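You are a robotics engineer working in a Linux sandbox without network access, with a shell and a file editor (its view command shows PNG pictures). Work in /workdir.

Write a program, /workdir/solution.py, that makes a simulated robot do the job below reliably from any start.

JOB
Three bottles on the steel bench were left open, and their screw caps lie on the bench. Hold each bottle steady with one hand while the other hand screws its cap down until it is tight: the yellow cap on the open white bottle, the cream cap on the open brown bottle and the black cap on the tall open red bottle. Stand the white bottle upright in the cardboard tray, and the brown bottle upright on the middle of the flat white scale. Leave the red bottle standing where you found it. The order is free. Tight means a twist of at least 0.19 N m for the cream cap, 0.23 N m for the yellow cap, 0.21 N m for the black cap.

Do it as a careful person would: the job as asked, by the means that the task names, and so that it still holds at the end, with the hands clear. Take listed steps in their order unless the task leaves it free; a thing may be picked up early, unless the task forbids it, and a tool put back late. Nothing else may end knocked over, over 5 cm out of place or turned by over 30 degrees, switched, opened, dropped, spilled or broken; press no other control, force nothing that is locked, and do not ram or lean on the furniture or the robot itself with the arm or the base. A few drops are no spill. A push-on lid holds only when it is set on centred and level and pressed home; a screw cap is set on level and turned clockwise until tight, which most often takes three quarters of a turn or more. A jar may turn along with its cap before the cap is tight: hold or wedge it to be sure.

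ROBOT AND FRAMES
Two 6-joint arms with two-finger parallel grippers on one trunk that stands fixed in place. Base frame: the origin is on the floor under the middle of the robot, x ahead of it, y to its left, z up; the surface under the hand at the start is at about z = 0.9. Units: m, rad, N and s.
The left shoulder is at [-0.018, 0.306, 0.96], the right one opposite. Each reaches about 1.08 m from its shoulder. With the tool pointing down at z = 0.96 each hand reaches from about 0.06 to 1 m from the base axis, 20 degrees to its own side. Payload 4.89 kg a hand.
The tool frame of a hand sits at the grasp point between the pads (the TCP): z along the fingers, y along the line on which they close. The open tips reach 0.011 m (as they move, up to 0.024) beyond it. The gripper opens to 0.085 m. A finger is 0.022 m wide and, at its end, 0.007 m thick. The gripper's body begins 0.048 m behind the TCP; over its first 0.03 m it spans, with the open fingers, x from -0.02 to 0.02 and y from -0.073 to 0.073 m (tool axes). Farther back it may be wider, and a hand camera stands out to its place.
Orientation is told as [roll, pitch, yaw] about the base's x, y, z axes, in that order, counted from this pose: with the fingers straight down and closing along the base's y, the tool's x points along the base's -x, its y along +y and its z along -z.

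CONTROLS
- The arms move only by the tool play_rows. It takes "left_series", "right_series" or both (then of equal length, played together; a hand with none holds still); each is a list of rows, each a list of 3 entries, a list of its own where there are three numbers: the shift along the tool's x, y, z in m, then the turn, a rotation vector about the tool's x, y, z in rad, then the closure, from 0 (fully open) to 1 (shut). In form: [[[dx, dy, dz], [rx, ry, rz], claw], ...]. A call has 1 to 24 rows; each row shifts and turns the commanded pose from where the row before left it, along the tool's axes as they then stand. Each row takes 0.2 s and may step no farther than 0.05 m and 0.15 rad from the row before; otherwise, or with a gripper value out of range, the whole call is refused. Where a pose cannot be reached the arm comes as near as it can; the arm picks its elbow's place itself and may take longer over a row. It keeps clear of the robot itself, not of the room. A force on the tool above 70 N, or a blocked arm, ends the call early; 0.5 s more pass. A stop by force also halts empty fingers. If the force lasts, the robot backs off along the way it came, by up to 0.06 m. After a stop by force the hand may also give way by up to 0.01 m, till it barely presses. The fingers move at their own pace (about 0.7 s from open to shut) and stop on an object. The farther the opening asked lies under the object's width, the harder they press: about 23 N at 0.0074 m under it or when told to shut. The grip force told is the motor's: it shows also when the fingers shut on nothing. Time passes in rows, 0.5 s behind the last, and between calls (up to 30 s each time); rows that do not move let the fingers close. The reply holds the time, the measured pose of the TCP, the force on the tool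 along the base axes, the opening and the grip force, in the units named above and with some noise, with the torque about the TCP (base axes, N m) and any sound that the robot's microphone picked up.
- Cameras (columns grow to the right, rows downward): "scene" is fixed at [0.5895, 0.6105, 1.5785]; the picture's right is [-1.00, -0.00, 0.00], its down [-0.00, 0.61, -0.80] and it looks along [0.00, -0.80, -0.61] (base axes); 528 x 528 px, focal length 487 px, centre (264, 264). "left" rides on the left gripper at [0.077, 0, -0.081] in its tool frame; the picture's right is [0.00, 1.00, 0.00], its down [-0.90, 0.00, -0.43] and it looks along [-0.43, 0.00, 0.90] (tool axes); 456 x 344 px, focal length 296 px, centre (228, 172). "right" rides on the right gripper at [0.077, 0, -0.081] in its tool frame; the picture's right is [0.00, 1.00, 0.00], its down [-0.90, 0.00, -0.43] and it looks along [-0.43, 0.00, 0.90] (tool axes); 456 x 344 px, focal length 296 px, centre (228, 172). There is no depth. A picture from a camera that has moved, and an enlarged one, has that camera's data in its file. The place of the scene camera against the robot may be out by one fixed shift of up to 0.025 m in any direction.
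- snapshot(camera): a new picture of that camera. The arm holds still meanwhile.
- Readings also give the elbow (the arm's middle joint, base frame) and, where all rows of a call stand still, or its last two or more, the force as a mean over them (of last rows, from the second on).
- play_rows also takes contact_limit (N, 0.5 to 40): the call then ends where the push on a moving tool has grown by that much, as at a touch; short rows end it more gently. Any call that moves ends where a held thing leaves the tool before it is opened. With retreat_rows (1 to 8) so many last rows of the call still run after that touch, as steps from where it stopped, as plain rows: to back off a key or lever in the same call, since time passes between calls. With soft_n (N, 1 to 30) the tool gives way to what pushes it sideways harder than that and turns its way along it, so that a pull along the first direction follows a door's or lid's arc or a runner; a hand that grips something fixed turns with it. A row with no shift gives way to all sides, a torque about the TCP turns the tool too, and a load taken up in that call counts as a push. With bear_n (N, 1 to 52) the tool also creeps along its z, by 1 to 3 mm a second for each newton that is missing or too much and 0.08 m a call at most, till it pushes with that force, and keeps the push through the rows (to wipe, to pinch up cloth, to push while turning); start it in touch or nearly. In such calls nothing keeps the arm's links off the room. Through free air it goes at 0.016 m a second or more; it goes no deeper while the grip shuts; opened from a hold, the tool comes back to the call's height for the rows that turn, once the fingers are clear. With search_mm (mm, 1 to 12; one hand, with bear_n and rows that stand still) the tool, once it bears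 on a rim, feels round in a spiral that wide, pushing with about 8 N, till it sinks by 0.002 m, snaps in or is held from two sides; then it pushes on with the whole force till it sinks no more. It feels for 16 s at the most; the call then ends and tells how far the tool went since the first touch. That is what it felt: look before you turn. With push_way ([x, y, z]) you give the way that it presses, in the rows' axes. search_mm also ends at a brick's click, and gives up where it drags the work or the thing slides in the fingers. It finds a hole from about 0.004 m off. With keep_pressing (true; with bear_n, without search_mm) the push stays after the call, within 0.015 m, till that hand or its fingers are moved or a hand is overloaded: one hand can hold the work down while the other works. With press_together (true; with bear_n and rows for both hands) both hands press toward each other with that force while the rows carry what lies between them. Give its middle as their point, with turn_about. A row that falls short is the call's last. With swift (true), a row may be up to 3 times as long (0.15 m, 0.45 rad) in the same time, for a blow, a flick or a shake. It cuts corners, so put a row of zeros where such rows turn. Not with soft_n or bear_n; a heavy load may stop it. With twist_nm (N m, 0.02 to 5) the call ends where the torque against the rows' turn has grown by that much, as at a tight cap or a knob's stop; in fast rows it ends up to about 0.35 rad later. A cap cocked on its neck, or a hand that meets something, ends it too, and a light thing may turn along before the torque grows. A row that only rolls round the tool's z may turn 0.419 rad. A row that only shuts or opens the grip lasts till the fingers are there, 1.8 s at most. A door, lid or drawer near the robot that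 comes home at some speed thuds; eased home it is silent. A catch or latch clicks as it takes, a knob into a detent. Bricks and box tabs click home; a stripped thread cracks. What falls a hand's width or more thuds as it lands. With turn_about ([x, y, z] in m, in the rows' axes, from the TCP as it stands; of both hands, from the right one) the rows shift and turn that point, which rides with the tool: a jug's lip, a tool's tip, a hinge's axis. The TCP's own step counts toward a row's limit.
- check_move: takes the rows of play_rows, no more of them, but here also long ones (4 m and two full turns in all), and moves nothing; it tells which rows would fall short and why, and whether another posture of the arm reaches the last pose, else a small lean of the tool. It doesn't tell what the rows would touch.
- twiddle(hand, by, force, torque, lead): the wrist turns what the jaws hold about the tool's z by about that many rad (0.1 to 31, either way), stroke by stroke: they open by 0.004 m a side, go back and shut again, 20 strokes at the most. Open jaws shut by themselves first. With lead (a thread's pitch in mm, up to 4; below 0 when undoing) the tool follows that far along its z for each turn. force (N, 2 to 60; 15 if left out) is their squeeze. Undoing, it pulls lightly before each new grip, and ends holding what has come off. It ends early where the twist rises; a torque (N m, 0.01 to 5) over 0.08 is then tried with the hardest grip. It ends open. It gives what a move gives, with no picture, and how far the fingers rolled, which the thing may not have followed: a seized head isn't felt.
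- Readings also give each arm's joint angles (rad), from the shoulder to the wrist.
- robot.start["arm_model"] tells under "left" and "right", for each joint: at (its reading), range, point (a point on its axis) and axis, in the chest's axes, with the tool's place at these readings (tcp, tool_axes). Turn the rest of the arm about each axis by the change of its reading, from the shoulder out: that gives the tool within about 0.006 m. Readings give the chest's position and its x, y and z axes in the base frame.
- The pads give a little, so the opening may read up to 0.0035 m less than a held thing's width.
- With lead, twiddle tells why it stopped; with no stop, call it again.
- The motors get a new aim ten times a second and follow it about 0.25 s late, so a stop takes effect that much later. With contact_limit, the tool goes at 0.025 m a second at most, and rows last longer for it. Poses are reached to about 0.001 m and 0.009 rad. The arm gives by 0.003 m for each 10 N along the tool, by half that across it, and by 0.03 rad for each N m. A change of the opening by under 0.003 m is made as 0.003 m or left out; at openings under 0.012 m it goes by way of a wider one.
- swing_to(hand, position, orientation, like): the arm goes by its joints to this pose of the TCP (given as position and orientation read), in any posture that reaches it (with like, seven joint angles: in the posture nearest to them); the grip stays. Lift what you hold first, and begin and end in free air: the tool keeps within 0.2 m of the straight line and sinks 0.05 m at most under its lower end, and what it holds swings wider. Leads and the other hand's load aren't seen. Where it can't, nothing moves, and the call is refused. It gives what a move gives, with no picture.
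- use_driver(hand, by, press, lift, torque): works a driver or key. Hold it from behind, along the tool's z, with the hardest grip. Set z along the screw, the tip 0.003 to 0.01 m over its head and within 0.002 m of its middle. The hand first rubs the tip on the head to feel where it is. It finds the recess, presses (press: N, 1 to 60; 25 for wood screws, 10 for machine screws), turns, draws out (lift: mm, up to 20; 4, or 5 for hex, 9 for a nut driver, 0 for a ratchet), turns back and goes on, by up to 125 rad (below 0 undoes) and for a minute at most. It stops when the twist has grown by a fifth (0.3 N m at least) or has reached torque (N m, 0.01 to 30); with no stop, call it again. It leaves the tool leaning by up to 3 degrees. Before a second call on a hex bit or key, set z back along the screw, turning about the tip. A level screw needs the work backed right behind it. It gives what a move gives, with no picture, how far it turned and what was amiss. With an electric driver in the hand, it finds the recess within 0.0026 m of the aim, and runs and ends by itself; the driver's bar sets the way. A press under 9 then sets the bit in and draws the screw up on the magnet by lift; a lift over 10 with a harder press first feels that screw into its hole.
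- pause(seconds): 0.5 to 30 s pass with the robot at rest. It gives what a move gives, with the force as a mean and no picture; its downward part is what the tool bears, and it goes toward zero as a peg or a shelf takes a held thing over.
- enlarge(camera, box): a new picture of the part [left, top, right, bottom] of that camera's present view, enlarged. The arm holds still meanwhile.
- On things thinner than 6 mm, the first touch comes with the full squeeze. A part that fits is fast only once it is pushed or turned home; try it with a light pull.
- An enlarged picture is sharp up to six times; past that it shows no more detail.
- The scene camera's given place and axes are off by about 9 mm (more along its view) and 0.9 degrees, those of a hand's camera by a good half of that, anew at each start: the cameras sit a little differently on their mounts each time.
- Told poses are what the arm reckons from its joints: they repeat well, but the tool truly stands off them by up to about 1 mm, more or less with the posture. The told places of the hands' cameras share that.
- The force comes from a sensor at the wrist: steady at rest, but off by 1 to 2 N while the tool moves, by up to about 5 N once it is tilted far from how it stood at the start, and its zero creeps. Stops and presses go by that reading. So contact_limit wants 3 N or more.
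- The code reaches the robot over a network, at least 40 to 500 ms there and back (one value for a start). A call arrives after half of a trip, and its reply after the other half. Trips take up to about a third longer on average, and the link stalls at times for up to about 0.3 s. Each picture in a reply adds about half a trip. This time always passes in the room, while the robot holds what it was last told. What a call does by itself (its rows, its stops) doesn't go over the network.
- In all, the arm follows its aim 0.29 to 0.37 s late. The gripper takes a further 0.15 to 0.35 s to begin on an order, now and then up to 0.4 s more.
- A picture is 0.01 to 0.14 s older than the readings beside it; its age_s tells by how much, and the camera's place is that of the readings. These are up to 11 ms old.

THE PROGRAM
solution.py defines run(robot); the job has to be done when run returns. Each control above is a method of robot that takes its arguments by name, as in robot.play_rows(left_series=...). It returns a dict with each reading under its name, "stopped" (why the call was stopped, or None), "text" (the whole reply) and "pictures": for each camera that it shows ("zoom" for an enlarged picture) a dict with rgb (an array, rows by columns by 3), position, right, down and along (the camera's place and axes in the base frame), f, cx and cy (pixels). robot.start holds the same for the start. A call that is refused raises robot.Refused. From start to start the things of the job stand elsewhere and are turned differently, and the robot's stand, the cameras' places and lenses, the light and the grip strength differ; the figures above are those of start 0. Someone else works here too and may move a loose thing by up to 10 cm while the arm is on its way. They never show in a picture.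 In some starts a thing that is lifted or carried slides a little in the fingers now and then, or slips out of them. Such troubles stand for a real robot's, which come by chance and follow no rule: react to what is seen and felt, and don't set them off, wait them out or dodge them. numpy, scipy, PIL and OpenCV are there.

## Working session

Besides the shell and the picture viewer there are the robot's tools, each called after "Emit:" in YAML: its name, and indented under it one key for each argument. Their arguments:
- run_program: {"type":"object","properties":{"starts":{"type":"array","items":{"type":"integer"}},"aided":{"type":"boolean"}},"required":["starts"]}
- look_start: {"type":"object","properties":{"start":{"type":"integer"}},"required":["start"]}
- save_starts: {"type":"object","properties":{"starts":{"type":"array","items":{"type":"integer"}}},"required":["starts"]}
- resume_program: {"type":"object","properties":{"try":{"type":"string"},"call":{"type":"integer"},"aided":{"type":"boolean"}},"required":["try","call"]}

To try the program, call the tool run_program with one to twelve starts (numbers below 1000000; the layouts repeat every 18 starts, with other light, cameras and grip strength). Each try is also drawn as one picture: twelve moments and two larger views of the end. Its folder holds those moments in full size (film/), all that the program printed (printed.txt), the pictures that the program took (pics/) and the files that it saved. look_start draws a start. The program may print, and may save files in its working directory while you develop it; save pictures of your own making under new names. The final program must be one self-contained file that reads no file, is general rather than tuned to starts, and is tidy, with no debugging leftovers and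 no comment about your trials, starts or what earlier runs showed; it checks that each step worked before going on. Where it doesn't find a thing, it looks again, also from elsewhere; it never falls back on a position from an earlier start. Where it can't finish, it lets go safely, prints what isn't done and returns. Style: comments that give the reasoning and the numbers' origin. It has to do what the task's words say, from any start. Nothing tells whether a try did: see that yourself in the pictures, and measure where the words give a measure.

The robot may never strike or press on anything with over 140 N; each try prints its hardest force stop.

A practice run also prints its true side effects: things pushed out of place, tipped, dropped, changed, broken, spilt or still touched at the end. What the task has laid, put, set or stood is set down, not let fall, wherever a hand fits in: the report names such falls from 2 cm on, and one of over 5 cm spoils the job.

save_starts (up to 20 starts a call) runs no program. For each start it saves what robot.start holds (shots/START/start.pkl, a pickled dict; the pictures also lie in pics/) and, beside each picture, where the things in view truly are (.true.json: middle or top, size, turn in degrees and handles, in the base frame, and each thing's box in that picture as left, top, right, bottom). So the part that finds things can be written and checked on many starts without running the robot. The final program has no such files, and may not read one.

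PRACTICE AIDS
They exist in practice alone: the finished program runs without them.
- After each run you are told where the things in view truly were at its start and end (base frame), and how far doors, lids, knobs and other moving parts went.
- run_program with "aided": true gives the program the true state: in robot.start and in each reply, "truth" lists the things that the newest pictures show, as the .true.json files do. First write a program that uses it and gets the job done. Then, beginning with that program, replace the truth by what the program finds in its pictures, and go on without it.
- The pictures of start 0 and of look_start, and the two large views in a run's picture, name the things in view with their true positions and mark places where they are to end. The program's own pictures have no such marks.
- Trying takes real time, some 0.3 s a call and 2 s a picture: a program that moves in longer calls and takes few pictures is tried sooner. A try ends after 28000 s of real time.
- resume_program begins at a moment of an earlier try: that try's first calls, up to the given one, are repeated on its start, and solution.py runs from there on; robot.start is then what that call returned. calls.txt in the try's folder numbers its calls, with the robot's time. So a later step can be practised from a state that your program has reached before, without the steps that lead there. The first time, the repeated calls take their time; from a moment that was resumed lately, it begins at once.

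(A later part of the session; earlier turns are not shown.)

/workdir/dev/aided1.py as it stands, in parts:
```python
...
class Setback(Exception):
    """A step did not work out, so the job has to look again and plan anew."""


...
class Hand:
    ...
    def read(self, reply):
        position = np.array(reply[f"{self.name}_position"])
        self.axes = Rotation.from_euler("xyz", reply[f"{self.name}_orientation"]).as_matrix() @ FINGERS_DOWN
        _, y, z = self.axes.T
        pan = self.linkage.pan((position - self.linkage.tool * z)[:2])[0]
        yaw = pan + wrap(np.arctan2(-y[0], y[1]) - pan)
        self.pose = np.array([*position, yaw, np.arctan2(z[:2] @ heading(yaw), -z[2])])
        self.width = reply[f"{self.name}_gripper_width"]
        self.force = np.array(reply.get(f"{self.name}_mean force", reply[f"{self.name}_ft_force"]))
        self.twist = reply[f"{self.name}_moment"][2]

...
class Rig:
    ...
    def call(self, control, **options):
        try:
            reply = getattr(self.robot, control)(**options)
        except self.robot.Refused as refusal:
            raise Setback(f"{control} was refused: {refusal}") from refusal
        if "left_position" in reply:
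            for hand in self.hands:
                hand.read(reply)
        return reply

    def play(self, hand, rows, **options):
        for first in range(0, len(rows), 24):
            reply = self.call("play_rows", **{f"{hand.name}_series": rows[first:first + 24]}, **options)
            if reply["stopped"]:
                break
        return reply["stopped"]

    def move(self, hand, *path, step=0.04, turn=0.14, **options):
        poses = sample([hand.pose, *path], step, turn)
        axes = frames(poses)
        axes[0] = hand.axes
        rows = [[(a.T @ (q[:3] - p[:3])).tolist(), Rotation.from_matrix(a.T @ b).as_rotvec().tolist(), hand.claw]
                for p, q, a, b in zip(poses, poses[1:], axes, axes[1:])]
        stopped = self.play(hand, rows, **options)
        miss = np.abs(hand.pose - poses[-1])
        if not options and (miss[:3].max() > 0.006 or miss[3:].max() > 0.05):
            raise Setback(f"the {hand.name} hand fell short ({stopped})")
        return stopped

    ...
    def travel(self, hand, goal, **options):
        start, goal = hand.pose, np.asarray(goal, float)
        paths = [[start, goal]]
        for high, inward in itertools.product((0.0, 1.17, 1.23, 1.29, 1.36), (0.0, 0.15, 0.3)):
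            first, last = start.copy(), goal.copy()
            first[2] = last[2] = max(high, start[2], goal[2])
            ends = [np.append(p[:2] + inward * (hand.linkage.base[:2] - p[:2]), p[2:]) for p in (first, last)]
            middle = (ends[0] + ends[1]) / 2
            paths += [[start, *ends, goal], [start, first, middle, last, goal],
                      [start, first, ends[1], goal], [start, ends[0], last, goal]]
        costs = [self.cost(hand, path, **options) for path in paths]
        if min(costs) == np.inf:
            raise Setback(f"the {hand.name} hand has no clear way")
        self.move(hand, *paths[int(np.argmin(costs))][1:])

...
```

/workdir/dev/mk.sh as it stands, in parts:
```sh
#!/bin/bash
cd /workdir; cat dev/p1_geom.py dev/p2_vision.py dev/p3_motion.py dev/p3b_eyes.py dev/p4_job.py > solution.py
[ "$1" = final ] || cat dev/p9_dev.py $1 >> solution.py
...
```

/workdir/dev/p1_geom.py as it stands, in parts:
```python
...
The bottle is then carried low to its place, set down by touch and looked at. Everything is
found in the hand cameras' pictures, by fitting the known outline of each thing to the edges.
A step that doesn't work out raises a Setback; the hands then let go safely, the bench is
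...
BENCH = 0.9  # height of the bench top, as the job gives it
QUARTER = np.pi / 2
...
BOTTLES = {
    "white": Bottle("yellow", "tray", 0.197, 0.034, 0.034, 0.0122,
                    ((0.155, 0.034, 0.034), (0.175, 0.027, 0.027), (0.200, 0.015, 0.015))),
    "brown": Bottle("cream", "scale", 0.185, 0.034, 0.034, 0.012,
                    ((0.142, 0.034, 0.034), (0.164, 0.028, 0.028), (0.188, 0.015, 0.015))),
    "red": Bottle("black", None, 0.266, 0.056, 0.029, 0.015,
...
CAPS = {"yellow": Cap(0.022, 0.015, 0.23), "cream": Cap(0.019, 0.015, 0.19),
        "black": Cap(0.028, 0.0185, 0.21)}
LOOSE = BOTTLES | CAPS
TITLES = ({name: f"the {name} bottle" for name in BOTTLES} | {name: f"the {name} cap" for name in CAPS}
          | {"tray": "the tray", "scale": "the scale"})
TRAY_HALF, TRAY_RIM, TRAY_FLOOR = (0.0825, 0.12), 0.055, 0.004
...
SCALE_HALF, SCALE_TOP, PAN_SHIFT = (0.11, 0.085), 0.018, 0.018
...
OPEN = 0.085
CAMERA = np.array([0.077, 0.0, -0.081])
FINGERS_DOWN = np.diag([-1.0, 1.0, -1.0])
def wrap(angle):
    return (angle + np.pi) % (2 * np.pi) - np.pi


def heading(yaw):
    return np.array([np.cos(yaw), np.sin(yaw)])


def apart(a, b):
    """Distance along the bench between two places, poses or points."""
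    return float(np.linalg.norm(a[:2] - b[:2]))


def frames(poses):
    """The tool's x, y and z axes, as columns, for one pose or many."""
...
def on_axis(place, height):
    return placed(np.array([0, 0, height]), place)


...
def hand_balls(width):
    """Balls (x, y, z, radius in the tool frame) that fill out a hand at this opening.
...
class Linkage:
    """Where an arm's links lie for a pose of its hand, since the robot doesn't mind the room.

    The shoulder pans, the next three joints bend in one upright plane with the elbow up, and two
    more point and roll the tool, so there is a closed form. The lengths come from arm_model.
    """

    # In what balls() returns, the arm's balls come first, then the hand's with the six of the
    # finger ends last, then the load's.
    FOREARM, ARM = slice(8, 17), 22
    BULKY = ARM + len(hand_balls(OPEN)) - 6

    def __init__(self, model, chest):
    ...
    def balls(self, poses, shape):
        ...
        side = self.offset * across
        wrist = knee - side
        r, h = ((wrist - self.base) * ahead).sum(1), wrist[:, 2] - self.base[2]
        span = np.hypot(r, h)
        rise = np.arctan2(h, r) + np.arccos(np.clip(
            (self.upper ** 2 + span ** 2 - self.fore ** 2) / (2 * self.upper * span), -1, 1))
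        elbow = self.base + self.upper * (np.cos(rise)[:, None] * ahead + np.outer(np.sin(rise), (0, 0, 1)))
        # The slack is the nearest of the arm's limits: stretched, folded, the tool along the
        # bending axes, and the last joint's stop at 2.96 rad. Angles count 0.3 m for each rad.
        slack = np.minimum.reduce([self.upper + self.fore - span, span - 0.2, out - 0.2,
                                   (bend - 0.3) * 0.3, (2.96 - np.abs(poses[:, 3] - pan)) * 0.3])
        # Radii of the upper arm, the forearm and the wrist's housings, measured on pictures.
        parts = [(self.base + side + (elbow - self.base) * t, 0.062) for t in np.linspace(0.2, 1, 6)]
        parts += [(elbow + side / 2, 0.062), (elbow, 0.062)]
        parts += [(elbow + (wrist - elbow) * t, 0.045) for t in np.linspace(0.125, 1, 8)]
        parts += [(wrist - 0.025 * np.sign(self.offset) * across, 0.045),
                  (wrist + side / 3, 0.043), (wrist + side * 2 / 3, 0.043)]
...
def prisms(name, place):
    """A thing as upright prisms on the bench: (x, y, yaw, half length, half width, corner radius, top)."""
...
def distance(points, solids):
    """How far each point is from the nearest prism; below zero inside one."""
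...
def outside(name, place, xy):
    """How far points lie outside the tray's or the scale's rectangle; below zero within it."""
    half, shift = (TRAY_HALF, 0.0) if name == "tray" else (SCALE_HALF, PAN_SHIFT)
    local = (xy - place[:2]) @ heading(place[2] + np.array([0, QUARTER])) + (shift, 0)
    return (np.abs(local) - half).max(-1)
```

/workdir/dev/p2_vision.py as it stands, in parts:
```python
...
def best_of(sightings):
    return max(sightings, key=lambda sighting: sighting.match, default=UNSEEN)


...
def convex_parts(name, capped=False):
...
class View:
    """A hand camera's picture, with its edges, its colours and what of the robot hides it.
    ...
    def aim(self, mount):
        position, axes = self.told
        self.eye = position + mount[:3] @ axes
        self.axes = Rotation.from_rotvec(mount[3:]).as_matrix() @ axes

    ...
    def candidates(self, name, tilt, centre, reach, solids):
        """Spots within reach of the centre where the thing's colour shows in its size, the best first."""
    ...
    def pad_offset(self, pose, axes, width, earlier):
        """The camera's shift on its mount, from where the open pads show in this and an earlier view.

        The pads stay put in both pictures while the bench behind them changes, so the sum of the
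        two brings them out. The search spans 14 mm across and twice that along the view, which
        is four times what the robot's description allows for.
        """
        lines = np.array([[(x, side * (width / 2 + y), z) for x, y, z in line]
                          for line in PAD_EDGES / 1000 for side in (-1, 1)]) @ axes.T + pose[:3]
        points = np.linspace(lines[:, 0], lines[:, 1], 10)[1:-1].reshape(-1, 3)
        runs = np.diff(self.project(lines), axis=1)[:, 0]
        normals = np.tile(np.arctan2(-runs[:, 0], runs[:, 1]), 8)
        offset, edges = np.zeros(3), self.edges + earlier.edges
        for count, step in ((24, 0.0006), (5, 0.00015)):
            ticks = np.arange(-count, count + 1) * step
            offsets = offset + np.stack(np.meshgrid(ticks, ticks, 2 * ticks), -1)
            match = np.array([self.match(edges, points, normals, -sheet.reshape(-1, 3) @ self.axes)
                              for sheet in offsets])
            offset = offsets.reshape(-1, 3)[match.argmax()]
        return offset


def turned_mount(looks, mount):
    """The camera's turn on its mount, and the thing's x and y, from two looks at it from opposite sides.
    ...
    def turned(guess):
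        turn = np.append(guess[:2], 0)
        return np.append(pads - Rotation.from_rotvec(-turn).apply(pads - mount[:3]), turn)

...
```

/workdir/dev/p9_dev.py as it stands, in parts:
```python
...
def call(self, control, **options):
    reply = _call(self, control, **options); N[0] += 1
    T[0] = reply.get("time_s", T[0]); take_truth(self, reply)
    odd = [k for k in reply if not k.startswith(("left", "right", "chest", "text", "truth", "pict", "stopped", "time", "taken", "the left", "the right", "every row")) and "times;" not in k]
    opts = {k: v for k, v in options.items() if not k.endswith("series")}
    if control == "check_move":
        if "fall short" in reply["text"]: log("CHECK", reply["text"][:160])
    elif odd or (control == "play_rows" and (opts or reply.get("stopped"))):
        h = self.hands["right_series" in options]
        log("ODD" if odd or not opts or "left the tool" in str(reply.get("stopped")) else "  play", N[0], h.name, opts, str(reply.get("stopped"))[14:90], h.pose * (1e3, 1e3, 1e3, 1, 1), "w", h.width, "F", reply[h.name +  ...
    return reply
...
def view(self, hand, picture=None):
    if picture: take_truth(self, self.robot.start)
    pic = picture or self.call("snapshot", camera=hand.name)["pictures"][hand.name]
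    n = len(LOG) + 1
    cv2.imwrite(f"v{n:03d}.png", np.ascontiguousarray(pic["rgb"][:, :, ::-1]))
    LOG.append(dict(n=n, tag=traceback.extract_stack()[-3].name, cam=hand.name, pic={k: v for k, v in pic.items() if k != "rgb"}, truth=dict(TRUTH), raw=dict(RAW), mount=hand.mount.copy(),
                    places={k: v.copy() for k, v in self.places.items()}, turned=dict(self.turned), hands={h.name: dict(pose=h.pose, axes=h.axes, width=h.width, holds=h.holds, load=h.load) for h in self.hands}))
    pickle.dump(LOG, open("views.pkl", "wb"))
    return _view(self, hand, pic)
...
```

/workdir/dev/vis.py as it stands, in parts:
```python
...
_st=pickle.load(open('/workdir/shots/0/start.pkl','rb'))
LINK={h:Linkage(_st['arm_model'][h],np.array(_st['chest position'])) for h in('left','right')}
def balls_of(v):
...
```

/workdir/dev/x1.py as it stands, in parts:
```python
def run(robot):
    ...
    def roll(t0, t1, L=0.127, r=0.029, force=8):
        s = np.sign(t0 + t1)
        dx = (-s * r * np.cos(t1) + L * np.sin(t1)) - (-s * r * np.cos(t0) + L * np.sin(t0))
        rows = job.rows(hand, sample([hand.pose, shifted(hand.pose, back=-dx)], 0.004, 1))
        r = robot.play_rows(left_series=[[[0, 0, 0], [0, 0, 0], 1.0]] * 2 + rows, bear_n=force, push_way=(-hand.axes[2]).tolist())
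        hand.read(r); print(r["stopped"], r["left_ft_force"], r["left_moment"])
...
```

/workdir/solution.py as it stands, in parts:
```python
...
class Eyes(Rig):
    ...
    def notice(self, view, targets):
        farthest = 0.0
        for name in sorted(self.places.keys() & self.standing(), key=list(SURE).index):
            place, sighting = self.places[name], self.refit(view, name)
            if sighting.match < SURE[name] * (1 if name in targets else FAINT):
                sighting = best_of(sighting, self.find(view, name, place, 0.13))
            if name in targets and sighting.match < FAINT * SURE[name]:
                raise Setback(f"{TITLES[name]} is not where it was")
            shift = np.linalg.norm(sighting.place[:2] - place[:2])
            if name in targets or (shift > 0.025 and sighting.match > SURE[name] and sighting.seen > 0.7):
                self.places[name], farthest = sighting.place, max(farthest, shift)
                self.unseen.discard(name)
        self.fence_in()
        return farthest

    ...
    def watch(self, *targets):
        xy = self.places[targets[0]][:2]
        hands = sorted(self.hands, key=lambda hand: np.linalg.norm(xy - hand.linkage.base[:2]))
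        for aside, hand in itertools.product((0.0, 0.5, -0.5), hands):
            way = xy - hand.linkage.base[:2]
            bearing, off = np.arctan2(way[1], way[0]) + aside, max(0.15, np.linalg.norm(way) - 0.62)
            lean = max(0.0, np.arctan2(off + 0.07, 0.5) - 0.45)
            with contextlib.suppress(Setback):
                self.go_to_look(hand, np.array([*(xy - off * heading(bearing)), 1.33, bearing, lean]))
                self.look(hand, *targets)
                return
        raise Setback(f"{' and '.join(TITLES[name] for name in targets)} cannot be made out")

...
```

```bash
cd /workdir/dev; python3 - <<'EOF'
import re
p=open('p1_geom.py').read()
p=p.replace("""        # bending axes, and the last joint's stop at 2.96 rad. Angles count 0.3 m for each rad.""","""        # bending axes, and the last joint 0.09 rad short of its stop. Angles count 0.3 m a rad.""")
open('p1_geom.py','w').write(p)
p=open('p2_vision.py').read()
p=p.replace("""The search spans 14 mm across and twice that along the view, which
        is four times what the robot's description allows for.""","""The search goes 14 mm to each side and twice that along the view,
        about three times the error that the robot's description gives.""")
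open('p2_vision.py','w').write(p)
EOF
cat > p3_motion.py <<'EOF'


# ---------------------------------------------------------------------------------------------
# Moving the arms clear of everything
# ---------------------------------------------------------------------------------------------

class Setback(Exception):
    """A step did not work out, so the job has to look again and plan anew."""


def sample(path, step, turn):
    """Poses along straight legs through the path, at most step (m) and turn (rad) apart."""
    poses = [np.asarray(path[0], float)]
    for a, b in itertools.pairwise(np.asarray(path, float)):
        count = max(np.linalg.norm(b[:3] - a[:3]) / step, np.linalg.norm(b[3:] - a[3:]) / turn, 1)
        poses.extend(np.linspace(a, b, int(np.ceil(count)) + 1)[1:])
    return np.array(poses)


NO_LOAD = np.zeros((0, 4))


class Hand:
    """One hand's latest readings, its camera's mount and what it holds."""

    def __init__(self, name, start):
        self.name = name
        self.linkage = Linkage(start["arm_model"][name], np.array(start["chest position"]))
        self.side = np.sign(self.linkage.base[1])
        self.claw = 0.0
        self.mount, self.calibrated = np.zeros(6), False
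        self.read(start)
        self.take(None)

    def read(self, reply):
        position = np.array(reply[f"{self.name}_position"])
        self.axes = Rotation.from_euler("xyz", reply[f"{self.name}_orientation"]).as_matrix() @ FINGERS_DOWN
        _, y, z = self.axes.T
        # The yaw is kept within half a turn of the arm's plane, as the last joint's angle is, so
        # that a straight leg between two poses never runs through that joint's stop.
        pan = self.facing(position - self.linkage.tool * z)
        yaw = pan + wrap(np.arctan2(-y[0], y[1]) - pan)
        self.pose = np.array([*position, yaw, np.arctan2(z[:2] @ heading(yaw), -z[2])])
        self.width = reply[f"{self.name}_gripper_width"]
        self.twist = reply[f"{self.name}_moment"][2]

    def take(self, name, load=NO_LOAD):
        """Note what the fingers have closed on. A thing that is only steadied is no load."""
        self.holds, self.load, self.taken_at = name, load, (self.pose, self.width)

    def still_holds(self):
        # Sliding along a bottle changes the opening by a tenth; on the neck it is half as wide.
        return self.holds is not None and abs(self.width / self.taken_at[1] - 1) < 0.15

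    def check_hold(self):
        if self.holds and not self.still_holds():
            raise Setback(f"{TITLES[self.holds]} has left the fingers")

    def shape(self):
        return np.vstack([hand_balls(self.width), self.load])

    def balls(self):
        return self.linkage.balls(self.pose, self.shape())

    def facing(self, xy):
        """The yaw at which the hand, reaching for this spot, has its last joint in the middle."""
        return float(self.linkage.pan(xy[:2])[0])


class Rig:
    """Both arms, and the things on the bench that they have to keep clear of."""

    # Things are known to about 3 mm, so no plan comes nearer than TIGHTEST. A way that stays
    # ROOMY off everything is as good as any.
    TIGHTEST = 0.005
    ROOMY = 0.045

    def __init__(self, robot):
        self.robot = robot
        self.hands = [Hand(name, robot.start) for name in ("left", "right")]
        self.places = {}
        self.turned = {}  # for each bottle whose cap is on, how far that has been turned
        self.fence = []

    def other(self, hand):
        return self.hands[1 - self.hands.index(hand)]

    def call(self, control, **options):
        try:
            reply = getattr(self.robot, control)(**options)
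        except self.robot.Refused as refusal:
            raise Setback(f"{control} was refused: {refusal}") from refusal
        if "left_position" in reply:
            for hand in self.hands:
                hand.read(reply)
        return reply

    def play(self, hand, rows, **options):
        """Play any number of rows, 24 a call; tell why they were stopped, if they were."""
        for first in range(0, len(rows), 24):
            reply = self.call("play_rows", **{f"{hand.name}_series": rows[first:first + 24]}, **options)
            if reply["stopped"]:
                return reply["stopped"]
        return None

    @staticmethod
    def rows(hand, poses):
        axes = frames(poses)
        axes[0] = hand.axes  # so that the first row also takes out any sideways tilt
        return [[(a.T @ (q[:3] - p[:3])).tolist(), Rotation.from_matrix(a.T @ b).as_rotvec().tolist(), hand.claw]
                for p, q, a, b in zip(poses, poses[1:], axes, axes[1:])]

    def reaches(self, hand, path):
        """Ask the robot whether it can follow the path, thinned out to the 24 rows of one call."""
        step = 0.1
        while len(poses := sample([hand.pose, *path], step, 3 * step)) > 25:
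            step *= 1.2
        reply = self.call("check_move", **{f"{hand.name}_series": self.rows(hand, poses)})
        return "fall short" not in reply["text"]

    def move(self, hand, *path, step=0.04, turn=0.14, **options):
        """Follow the path in rows just under the limits. With no stop asked for, the hand has to arrive."""
        poses = sample([hand.pose, *path], step, turn)
        stopped = self.play(hand, self.rows(hand, poses), **options)
        miss = np.abs(hand.pose - poses[-1])
        if not options and (miss[:3].max() > 0.006 or miss[3:].max() > 0.05):  # six times the arm's own error
            raise Setback(f"the {hand.name} hand fell short" + (f" ({stopped})" if stopped else ""))
        return stopped

    def settle(self, hand, pose):
        """One move ends about 1 mm and 0.01 rad off; where that matters, go again."""
        for _ in range(3):
            self.move(hand, pose, step=0.02)
            if np.linalg.norm((hand.pose - pose) * (1, 1, 1, 0, 0.1)) < 0.0007:
                break

    def jaws(self, hand, width):
        hand.claw = float(np.clip(1 - width / OPEN, 0, 1))
        self.play(hand, [[[0, 0, 0], [0, 0, 0], hand.claw]])

    def shut_on(self, hand, name, width):
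        """Shut the fingers and check by the opening that they have the thing. The pads give up to 3.5 mm."""
        self.jaws(hand, 0)
        if abs(hand.width - width) > (0.003 if name in CAPS else 0.006):
            raise Setback(f"the fingers did not close on {TITLES[name]}")

    def on_bench(self):
        """All things but the caps that are in a hand or on a bottle."""
        taken = [hand.holds for hand in self.hands] + [BOTTLES[name].cap for name in self.turned]
        return [*BOTTLES, "tray", "scale", *(cap for cap in CAPS if cap not in taken)]

    def solids(self, ignore=()):
        return [solid for name in self.on_bench() if name in self.places and name not in ignore
                for solid in prisms(name, self.places[name])]

    def fence_in(self):
        """Wall off what stands around the job's things and isn't looked for.

        Equipment and the wall begin right behind the tray and the scale, and there is a shelf to
        one side and a charger to the other. Blocks 2 m wide and high keep the arms from going more
        than 9 cm past the farthest thing's middle, or 27 and 35 cm past the outer ones, except
        over the front of the bench. The back one only ever gives way.
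        """
        xy = np.array([place[:2] for place in self.places.values()])
        (near, right), (far, left) = xy.min(0), xy.max(0)
        blocks = [(x, y, 0.0, 1.0, 1.0, 0.0, 2.0) for x, y in (
            (far + 1.09, 0.0), (near + 1.13, left + 1.27), (near + 1.13, right - 1.35))]
        self.fence = [max(blocks[0], self.fence[0]), *self.fence[1:]] if self.fence else blocks

    def room(self, hand, poses, shape=None, ignore=(), partner=None):
        """For each pose, the least gap in m to the things, the bench, the other arm and the arm's own limits.

        shape is the hand's balls and partner the other arm's, where they are not to be taken as
        they are now; an empty partner leaves that arm out.
        """
        shape = hand.shape() if shape is None else shape
        partner = self.other(hand).balls() if partner is None else partner
        poses, linkage = np.asarray(poses, float), hand.linkage
        centres, radii, slack = linkage.balls(poses.reshape(-1, 5), shape)
        gaps = distance(centres, self.solids(ignore) + self.fence) - radii
        # Finger ends and loads may come down to the bench. Its height is known exactly, so a gap
        # to it is worth 12 mm more than one to a thing.
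        gaps[:, :linkage.BULKY] = np.minimum(gaps, centres[..., 2] - radii - BENCH + 0.012)[:, :linkage.BULKY]
        if partner:
            for ball, radius in zip(partner[0][0], partner[1]):
                gaps = np.minimum(gaps, cdist(centres.reshape(-1, 3), [ball]).reshape(gaps.shape) - radii - radius)
        # The robot itself stops where the camera comes within about 2 cm of the forearm.
        forearm, body = linkage.FOREARM, slice(linkage.ARM, linkage.BULKY)
        own = np.linalg.norm(centres[:, forearm, None] - centres[:, None, body], axis=-1)
        own = (own - radii[forearm, None] - radii[body]).min((1, 2))
        return np.minimum.reduce([gaps.min(1), 2 * slack, 3 * (own - 0.021)]).reshape(poses.shape[:-1])

    def cost(self, hand, path, **options):
        """A path's length, weighed up to 40 times where it is tight. One that starts too tight may only ease."""
        poses = sample(path, 0.025, 0.15)
        room = self.room(hand, poses, **options)
        if room.min() < min(self.TIGHTEST, room[0] - 0.001):
            return np.inf
        steps = np.linalg.norm(np.diff(poses, axis=0) * (1, 1, 1, 0.15, 0.15), axis=1)
        return float(steps @ (1 + 40 * np.maximum(0, 1 - room[1:] / self.ROOMY) ** 2))

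    def way(self, hand, goal, then=()):
        """The best path to the goal: straight, or over the bottles' tops and drawn in toward the shoulder."""
        start = hand.pose
        paths = [[start, goal]]
        for high, inward in itertools.product((0.0, 1.17, 1.23, 1.29, 1.36), (0.0, 0.15, 0.3)):
            first, last = start.copy(), goal.copy()
            first[2] = last[2] = max(high, start[2], goal[2])
            ends = [np.append(p[:2] + inward * (hand.linkage.base[:2] - p[:2]), p[2:]) for p in (first, last)]
            middle = (ends[0] + ends[1]) / 2
            paths += [[start, *ends, goal], [start, first, middle, last, goal],
                      [start, first, ends[1], goal], [start, ends[0], last, goal]]
        costs = np.array([self.cost(hand, path) for path in paths])
        for index in np.unique(costs.round(3), return_index=True)[1][:5]:
            if costs[index] < np.inf and self.reaches(hand, [*paths[index][1:], *then]):
                return paths[index][1:]
        return None

    def travel(self, hand, goal):
        path = self.way(hand, goal)
        if path is None:
            raise Setback(f"the {hand.name} hand has no clear way")
        self.move(hand, *path)

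    def park(self, hand):
        """Put the hand high up on its own side, out of the other arm's way."""
        rest = np.array([0.38, hand.side * 0.42, 1.3, 0.0, 0.0])
        if np.abs(hand.pose - rest).max() > 0.02:
            self.travel(hand, rest)
EOF
cat > p3b_eyes.py <<'EOF'


# ---------------------------------------------------------------------------------------------
# Keeping track of where things are
# ---------------------------------------------------------------------------------------------

# The match from which a sighting counts: between what the thing's own outline and what clutter
# scores in a picture from above. It is lower for the dark things, as the bench is dark too.
SURE = {"white": 0.45, "brown": 0.36, "red": 0.45, "tray": 0.47, "scale": 0.47,
        "yellow": 0.5, "cream": 0.48, "black": 0.4}
FAINT = 0.72  # this share of it is enough to confirm a thing where it is expected
MOVED = 0.025  # two views differ by up to 1 cm, so a shift this large means that the thing was moved
WORKPLACE, WORKPLACE_RADIUS = np.array([0.72, 0.0]), 0.62  # all of the bench that the hands reach
# Where the left hand looks over the bench from (x, y, yaw, lean), 44 cm up; mirrored for the
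# right one. The later ones see what the bottles hide from the first.
VANTAGES = ((0.58, 0.22, -0.12, 0.0), (0.36, 0.22, 0.0, 0.0), (0.5, 0.02, -0.6, 0.15),
            (0.45, 0.38, -0.5, 0.3), (0.45, 0.3, 0.4, 0.1))
HOVER = 0.075  # the TCP's height over a bottle's mouth from which the camera sees it past a held cap
# The tilts at which a fallen thing comes to lie: flat, or with its shoulder on the tray's rim.
LYING = {name: (QUARTER,) for name in CAPS} | {"white": (QUARTER, 1.25), "brown": (QUARTER,), "red": ()}


def mouth(name, place):
    return on_axis(place, BOTTLES[name].height)


class Eyes(Rig):
    """Looks with the hand cameras and keeps the places up to date."""

    def __init__(self, robot):
        super().__init__(robot)
        self.unseen = set()  # what the last survey missed
        self.upset = set()  # what may have fallen over in a setback

    def view(self, hand, picture=None):
        picture = picture or self.call("snapshot", camera=hand.name)["pictures"][hand.name]
        arms = []
        for arm in self.hands:  # a held cap hides things, whereas a held bottle is there to be seen
            centres, radii, _ = arm.linkage.balls(arm.pose, arm.shape() if arm.holds in CAPS else hand_balls(arm.width))
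            arms.append(np.column_stack([centres[0], radii]))
        return View(picture, hand.mount, np.vstack(arms))

    def sight(self, poses, point, ignore):
        """For each pose, by how much the camera's line of sight to the point clears the other things."""
        eyes = poses[:, :3] + frames(poses) @ CAMERA
        return distance(np.linspace(eyes, np.broadcast_to(point, eyes.shape), 8), self.solids(ignore)).min(0)

    def resting(self, name, xy, yaw=0.0, tilt=0.0):
        """The place of a thing that has its middle over this spot, on whatever is there."""
        if name not in LOOSE:
            return np.array([*xy[:2], yaw, 0.0, 0.0])
        thing = LOOSE[name]
        floor = max((height for base, height in (("tray", TRAY_FLOOR), ("scale", SCALE_TOP))
                     if base in self.places and outside(base, self.places[base], xy[:2]) < 0), default=0.0)
        foot = xy[:2] - thing.height / 2 * np.sin(tilt) * heading(yaw)
        return np.array([*foot, yaw, floor + thing.radius * np.sin(tilt), tilt])

    def fit(self, view, name, xy, reach, yaws, tilt):
        place = self.resting(name, xy, yaws.mean(), tilt)
        return view.fit(name, convex_parts(name, name in self.turned), place, self.solids([name]), reach, yaws)

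    def refit(self, view, name):
        """The best sighting within 12 mm and 8 degrees of the known place."""
        place = self.places[name]
        xy = on_axis(place, LOOSE[name].height / 2) if name in LOOSE else place
        return self.fit(view, name, xy, 0.012, place[2] + np.radians((-8, -4, 0, 4, 8)), place[4])

    def find(self, view, name, centre, reach):
        """The best sighting within reach of the centre; of an upset thing also lying near its last place."""
        # With each tilt goes how far the colour can mislead: a cap's rim pins it down, whereas the
        # coloured part of a lying bottle may be at either end.
        searches = [(0.0, centre, reach, 0.0 if name in CAPS else 0.04)]
        if name in self.upset and name in self.places:
            searches += [(tilt, self.places[name], 0.3, 0.012 if name in CAPS else 0.07) for tilt in LYING[name]]
        return best_of(self.fit(view, name, xy, leeway, np.radians(np.arange(-86.25, 270 if tilt else 90, 7.5)), tilt)
                       for tilt, centre, reach, leeway in searches
                       for xy in view.candidates(name, tilt, centre, reach, self.solids([name]))[:4])

    def go_to_look(self, hand, pose):
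        try:
            self.travel(hand, pose)
        except Setback:
            self.park(self.other(hand))
            self.travel(hand, pose)

    def view_from(self, hand, vantage):
        x, y, yaw, lean = vantage
        with contextlib.suppress(Setback):
            self.go_to_look(hand, np.array([x, hand.side * y, 1.34, hand.side * yaw, lean]))
        return self.view(hand)

    def first_views(self):
        """The start's pictures and one more for each hand, with the cameras' shifts taken out."""
        views = [self.view(hand, self.robot.start["pictures"][hand.name]) for hand in self.hands]
        for hand, earlier in zip(self.hands, views[:]):
            views.append(self.view_from(hand, VANTAGES[0]))
            hand.mount[:3] = views[-1].pad_offset(hand.pose, hand.axes, hand.width, earlier)
            for view in (earlier, views[-1]):
                view.aim(hand.mount)
        return views

    def survey(self, views=None):
        """Look for everything afresh, from one vantage after another until nothing is missing."""
        best = {}
        for vantage in VANTAGES:
            views = views or [self.view_from(hand, vantage) for hand in self.hands]
            for name, view in itertools.product(self.on_bench(), views):
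                sighting = self.find(view, name, WORKPLACE, WORKPLACE_RADIUS)
                if sighting.match > best.get(name, SURE[name]):
                    best[name], self.places[name] = sighting.match, sighting.place
            self.unseen, views = set(self.on_bench()) - set(best), None
            if not self.unseen:
                break
        if self.places:
            self.fence_in()

    def locate(self, view, name, enough):
        """Refit a thing; if that matches less than enough, search as far as someone may have moved it."""
        place, sighting = self.places[name], self.refit(view, name)
        if sighting.match >= enough:
            return sighting
        rival = self.find(view, name, place, 0.13)
        # Among the many places searched, clutter may outdo a dim thing by a little. So a rival
        # has to be better by a margin, which is in full from 4 cm off.
        return rival if rival.match > sighting.match + min(0.12, 3 * apart(rival.place, place)) else sighting

    def notice(self, view, targets):
        """Update the targets' places, and any other's that has plainly moved; tell the largest shift."""
        # A level view tells depth too poorly for a search; it can only confirm.
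        from_above = view.axes[2, 2] < -0.4
        farthest = 0.0
        for name in sorted(self.places.keys() & self.on_bench() if from_above else targets, key=list(SURE).index):
            enough = SURE[name] * (1 if name in targets else FAINT) if from_above else 0.0
            sighting = self.locate(view, name, enough)
            if name in targets and sighting.match < FAINT * SURE[name]:
                raise Setback(f"{TITLES[name]} is not where it was")
            shift = apart(sighting.place, self.places[name])
            if name in targets or (shift > MOVED and sighting.match > 1.15 * SURE[name] and sighting.seen > 0.7):
                self.places[name], farthest = sighting.place, max(farthest, shift)
                self.unseen.discard(name)
        self.fence_in()
        return farthest

    def look(self, hand, *targets):
        return self.notice(self.view(hand), targets)

    def watch(self, *targets):
        """Go and look at things from high up, and again from elsewhere if they are hidden or have moved."""
        hands = sorted(self.hands, key=lambda hand: apart(self.places[targets[0]], hand.linkage.base))
        for aside, hand in itertools.product((0.0, 0.5, -0.5), hands):
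            # The hand stays 15 cm short, or within its easy reach of 62 cm, and leans so that the
            # camera, which is 7 cm behind it, 50 cm up and looks 0.45 rad ahead, aims at the thing.
            xy = self.places[targets[0]][:2]
            way = xy - hand.linkage.base[:2]
            bearing, off = np.arctan2(way[1], way[0]) + aside, max(0.15, np.linalg.norm(way) - 0.62)
            lean = max(0.0, np.arctan2(off + 0.07, 0.5) - 0.45)
            with contextlib.suppress(Setback):
                self.go_to_look(hand, np.array([*(xy - off * heading(bearing)), 1.33, bearing, lean]))
                if self.look(hand, *targets) < MOVED:
                    return
        raise Setback(f"{' and '.join(TITLES[name] for name in targets)} cannot be made out")

    def hovering(self, hand, name, turns):
        """Poses over a bottle's mouth at these turns of the hand, and the room and sight that each has."""
        top = mouth(name, self.places[name])
        poses = np.array([[*top[:2], top[2] + HOVER, hand.facing(top) + turn, 0] for turn in turns])
        return poses, np.minimum(self.room(hand, poses), self.sight(poses, top, [name])).clip(max=0.03)

    def calibrate(self, hand, name):
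        """Once for each hand, look at a bottle from opposite sides to learn how the camera is turned.

        A cap has only about 2 mm of play over a neck, which half a degree would use up.
        """
        for _ in range(0 if hand.calibrated else 3):
            turns = np.linspace(-1.0, 1.0, 9)
            sides = [self.hovering(hand, name, turns + side * QUARTER) for side in (-1, 1)]
            index = (np.minimum(sides[0][1], sides[1][1]) - 0.003 * np.abs(turns)).argmax()
            looks = []
            for poses, _ in sides:
                self.travel(hand, poses[index])
                view = self.view(hand)
                if self.notice(view, [name]) > 0.014:  # more than a turned camera can explain
                    break
                looks.append((view, self.refit(view, name)))
            if len(looks) == 2 and all(sighting.match for _, sighting in looks):
                hand.mount, self.places[name][:2] = turned_mount(looks, hand.mount)
                hand.calibrated = True
                return
EOF
```

```text
(no output)
```

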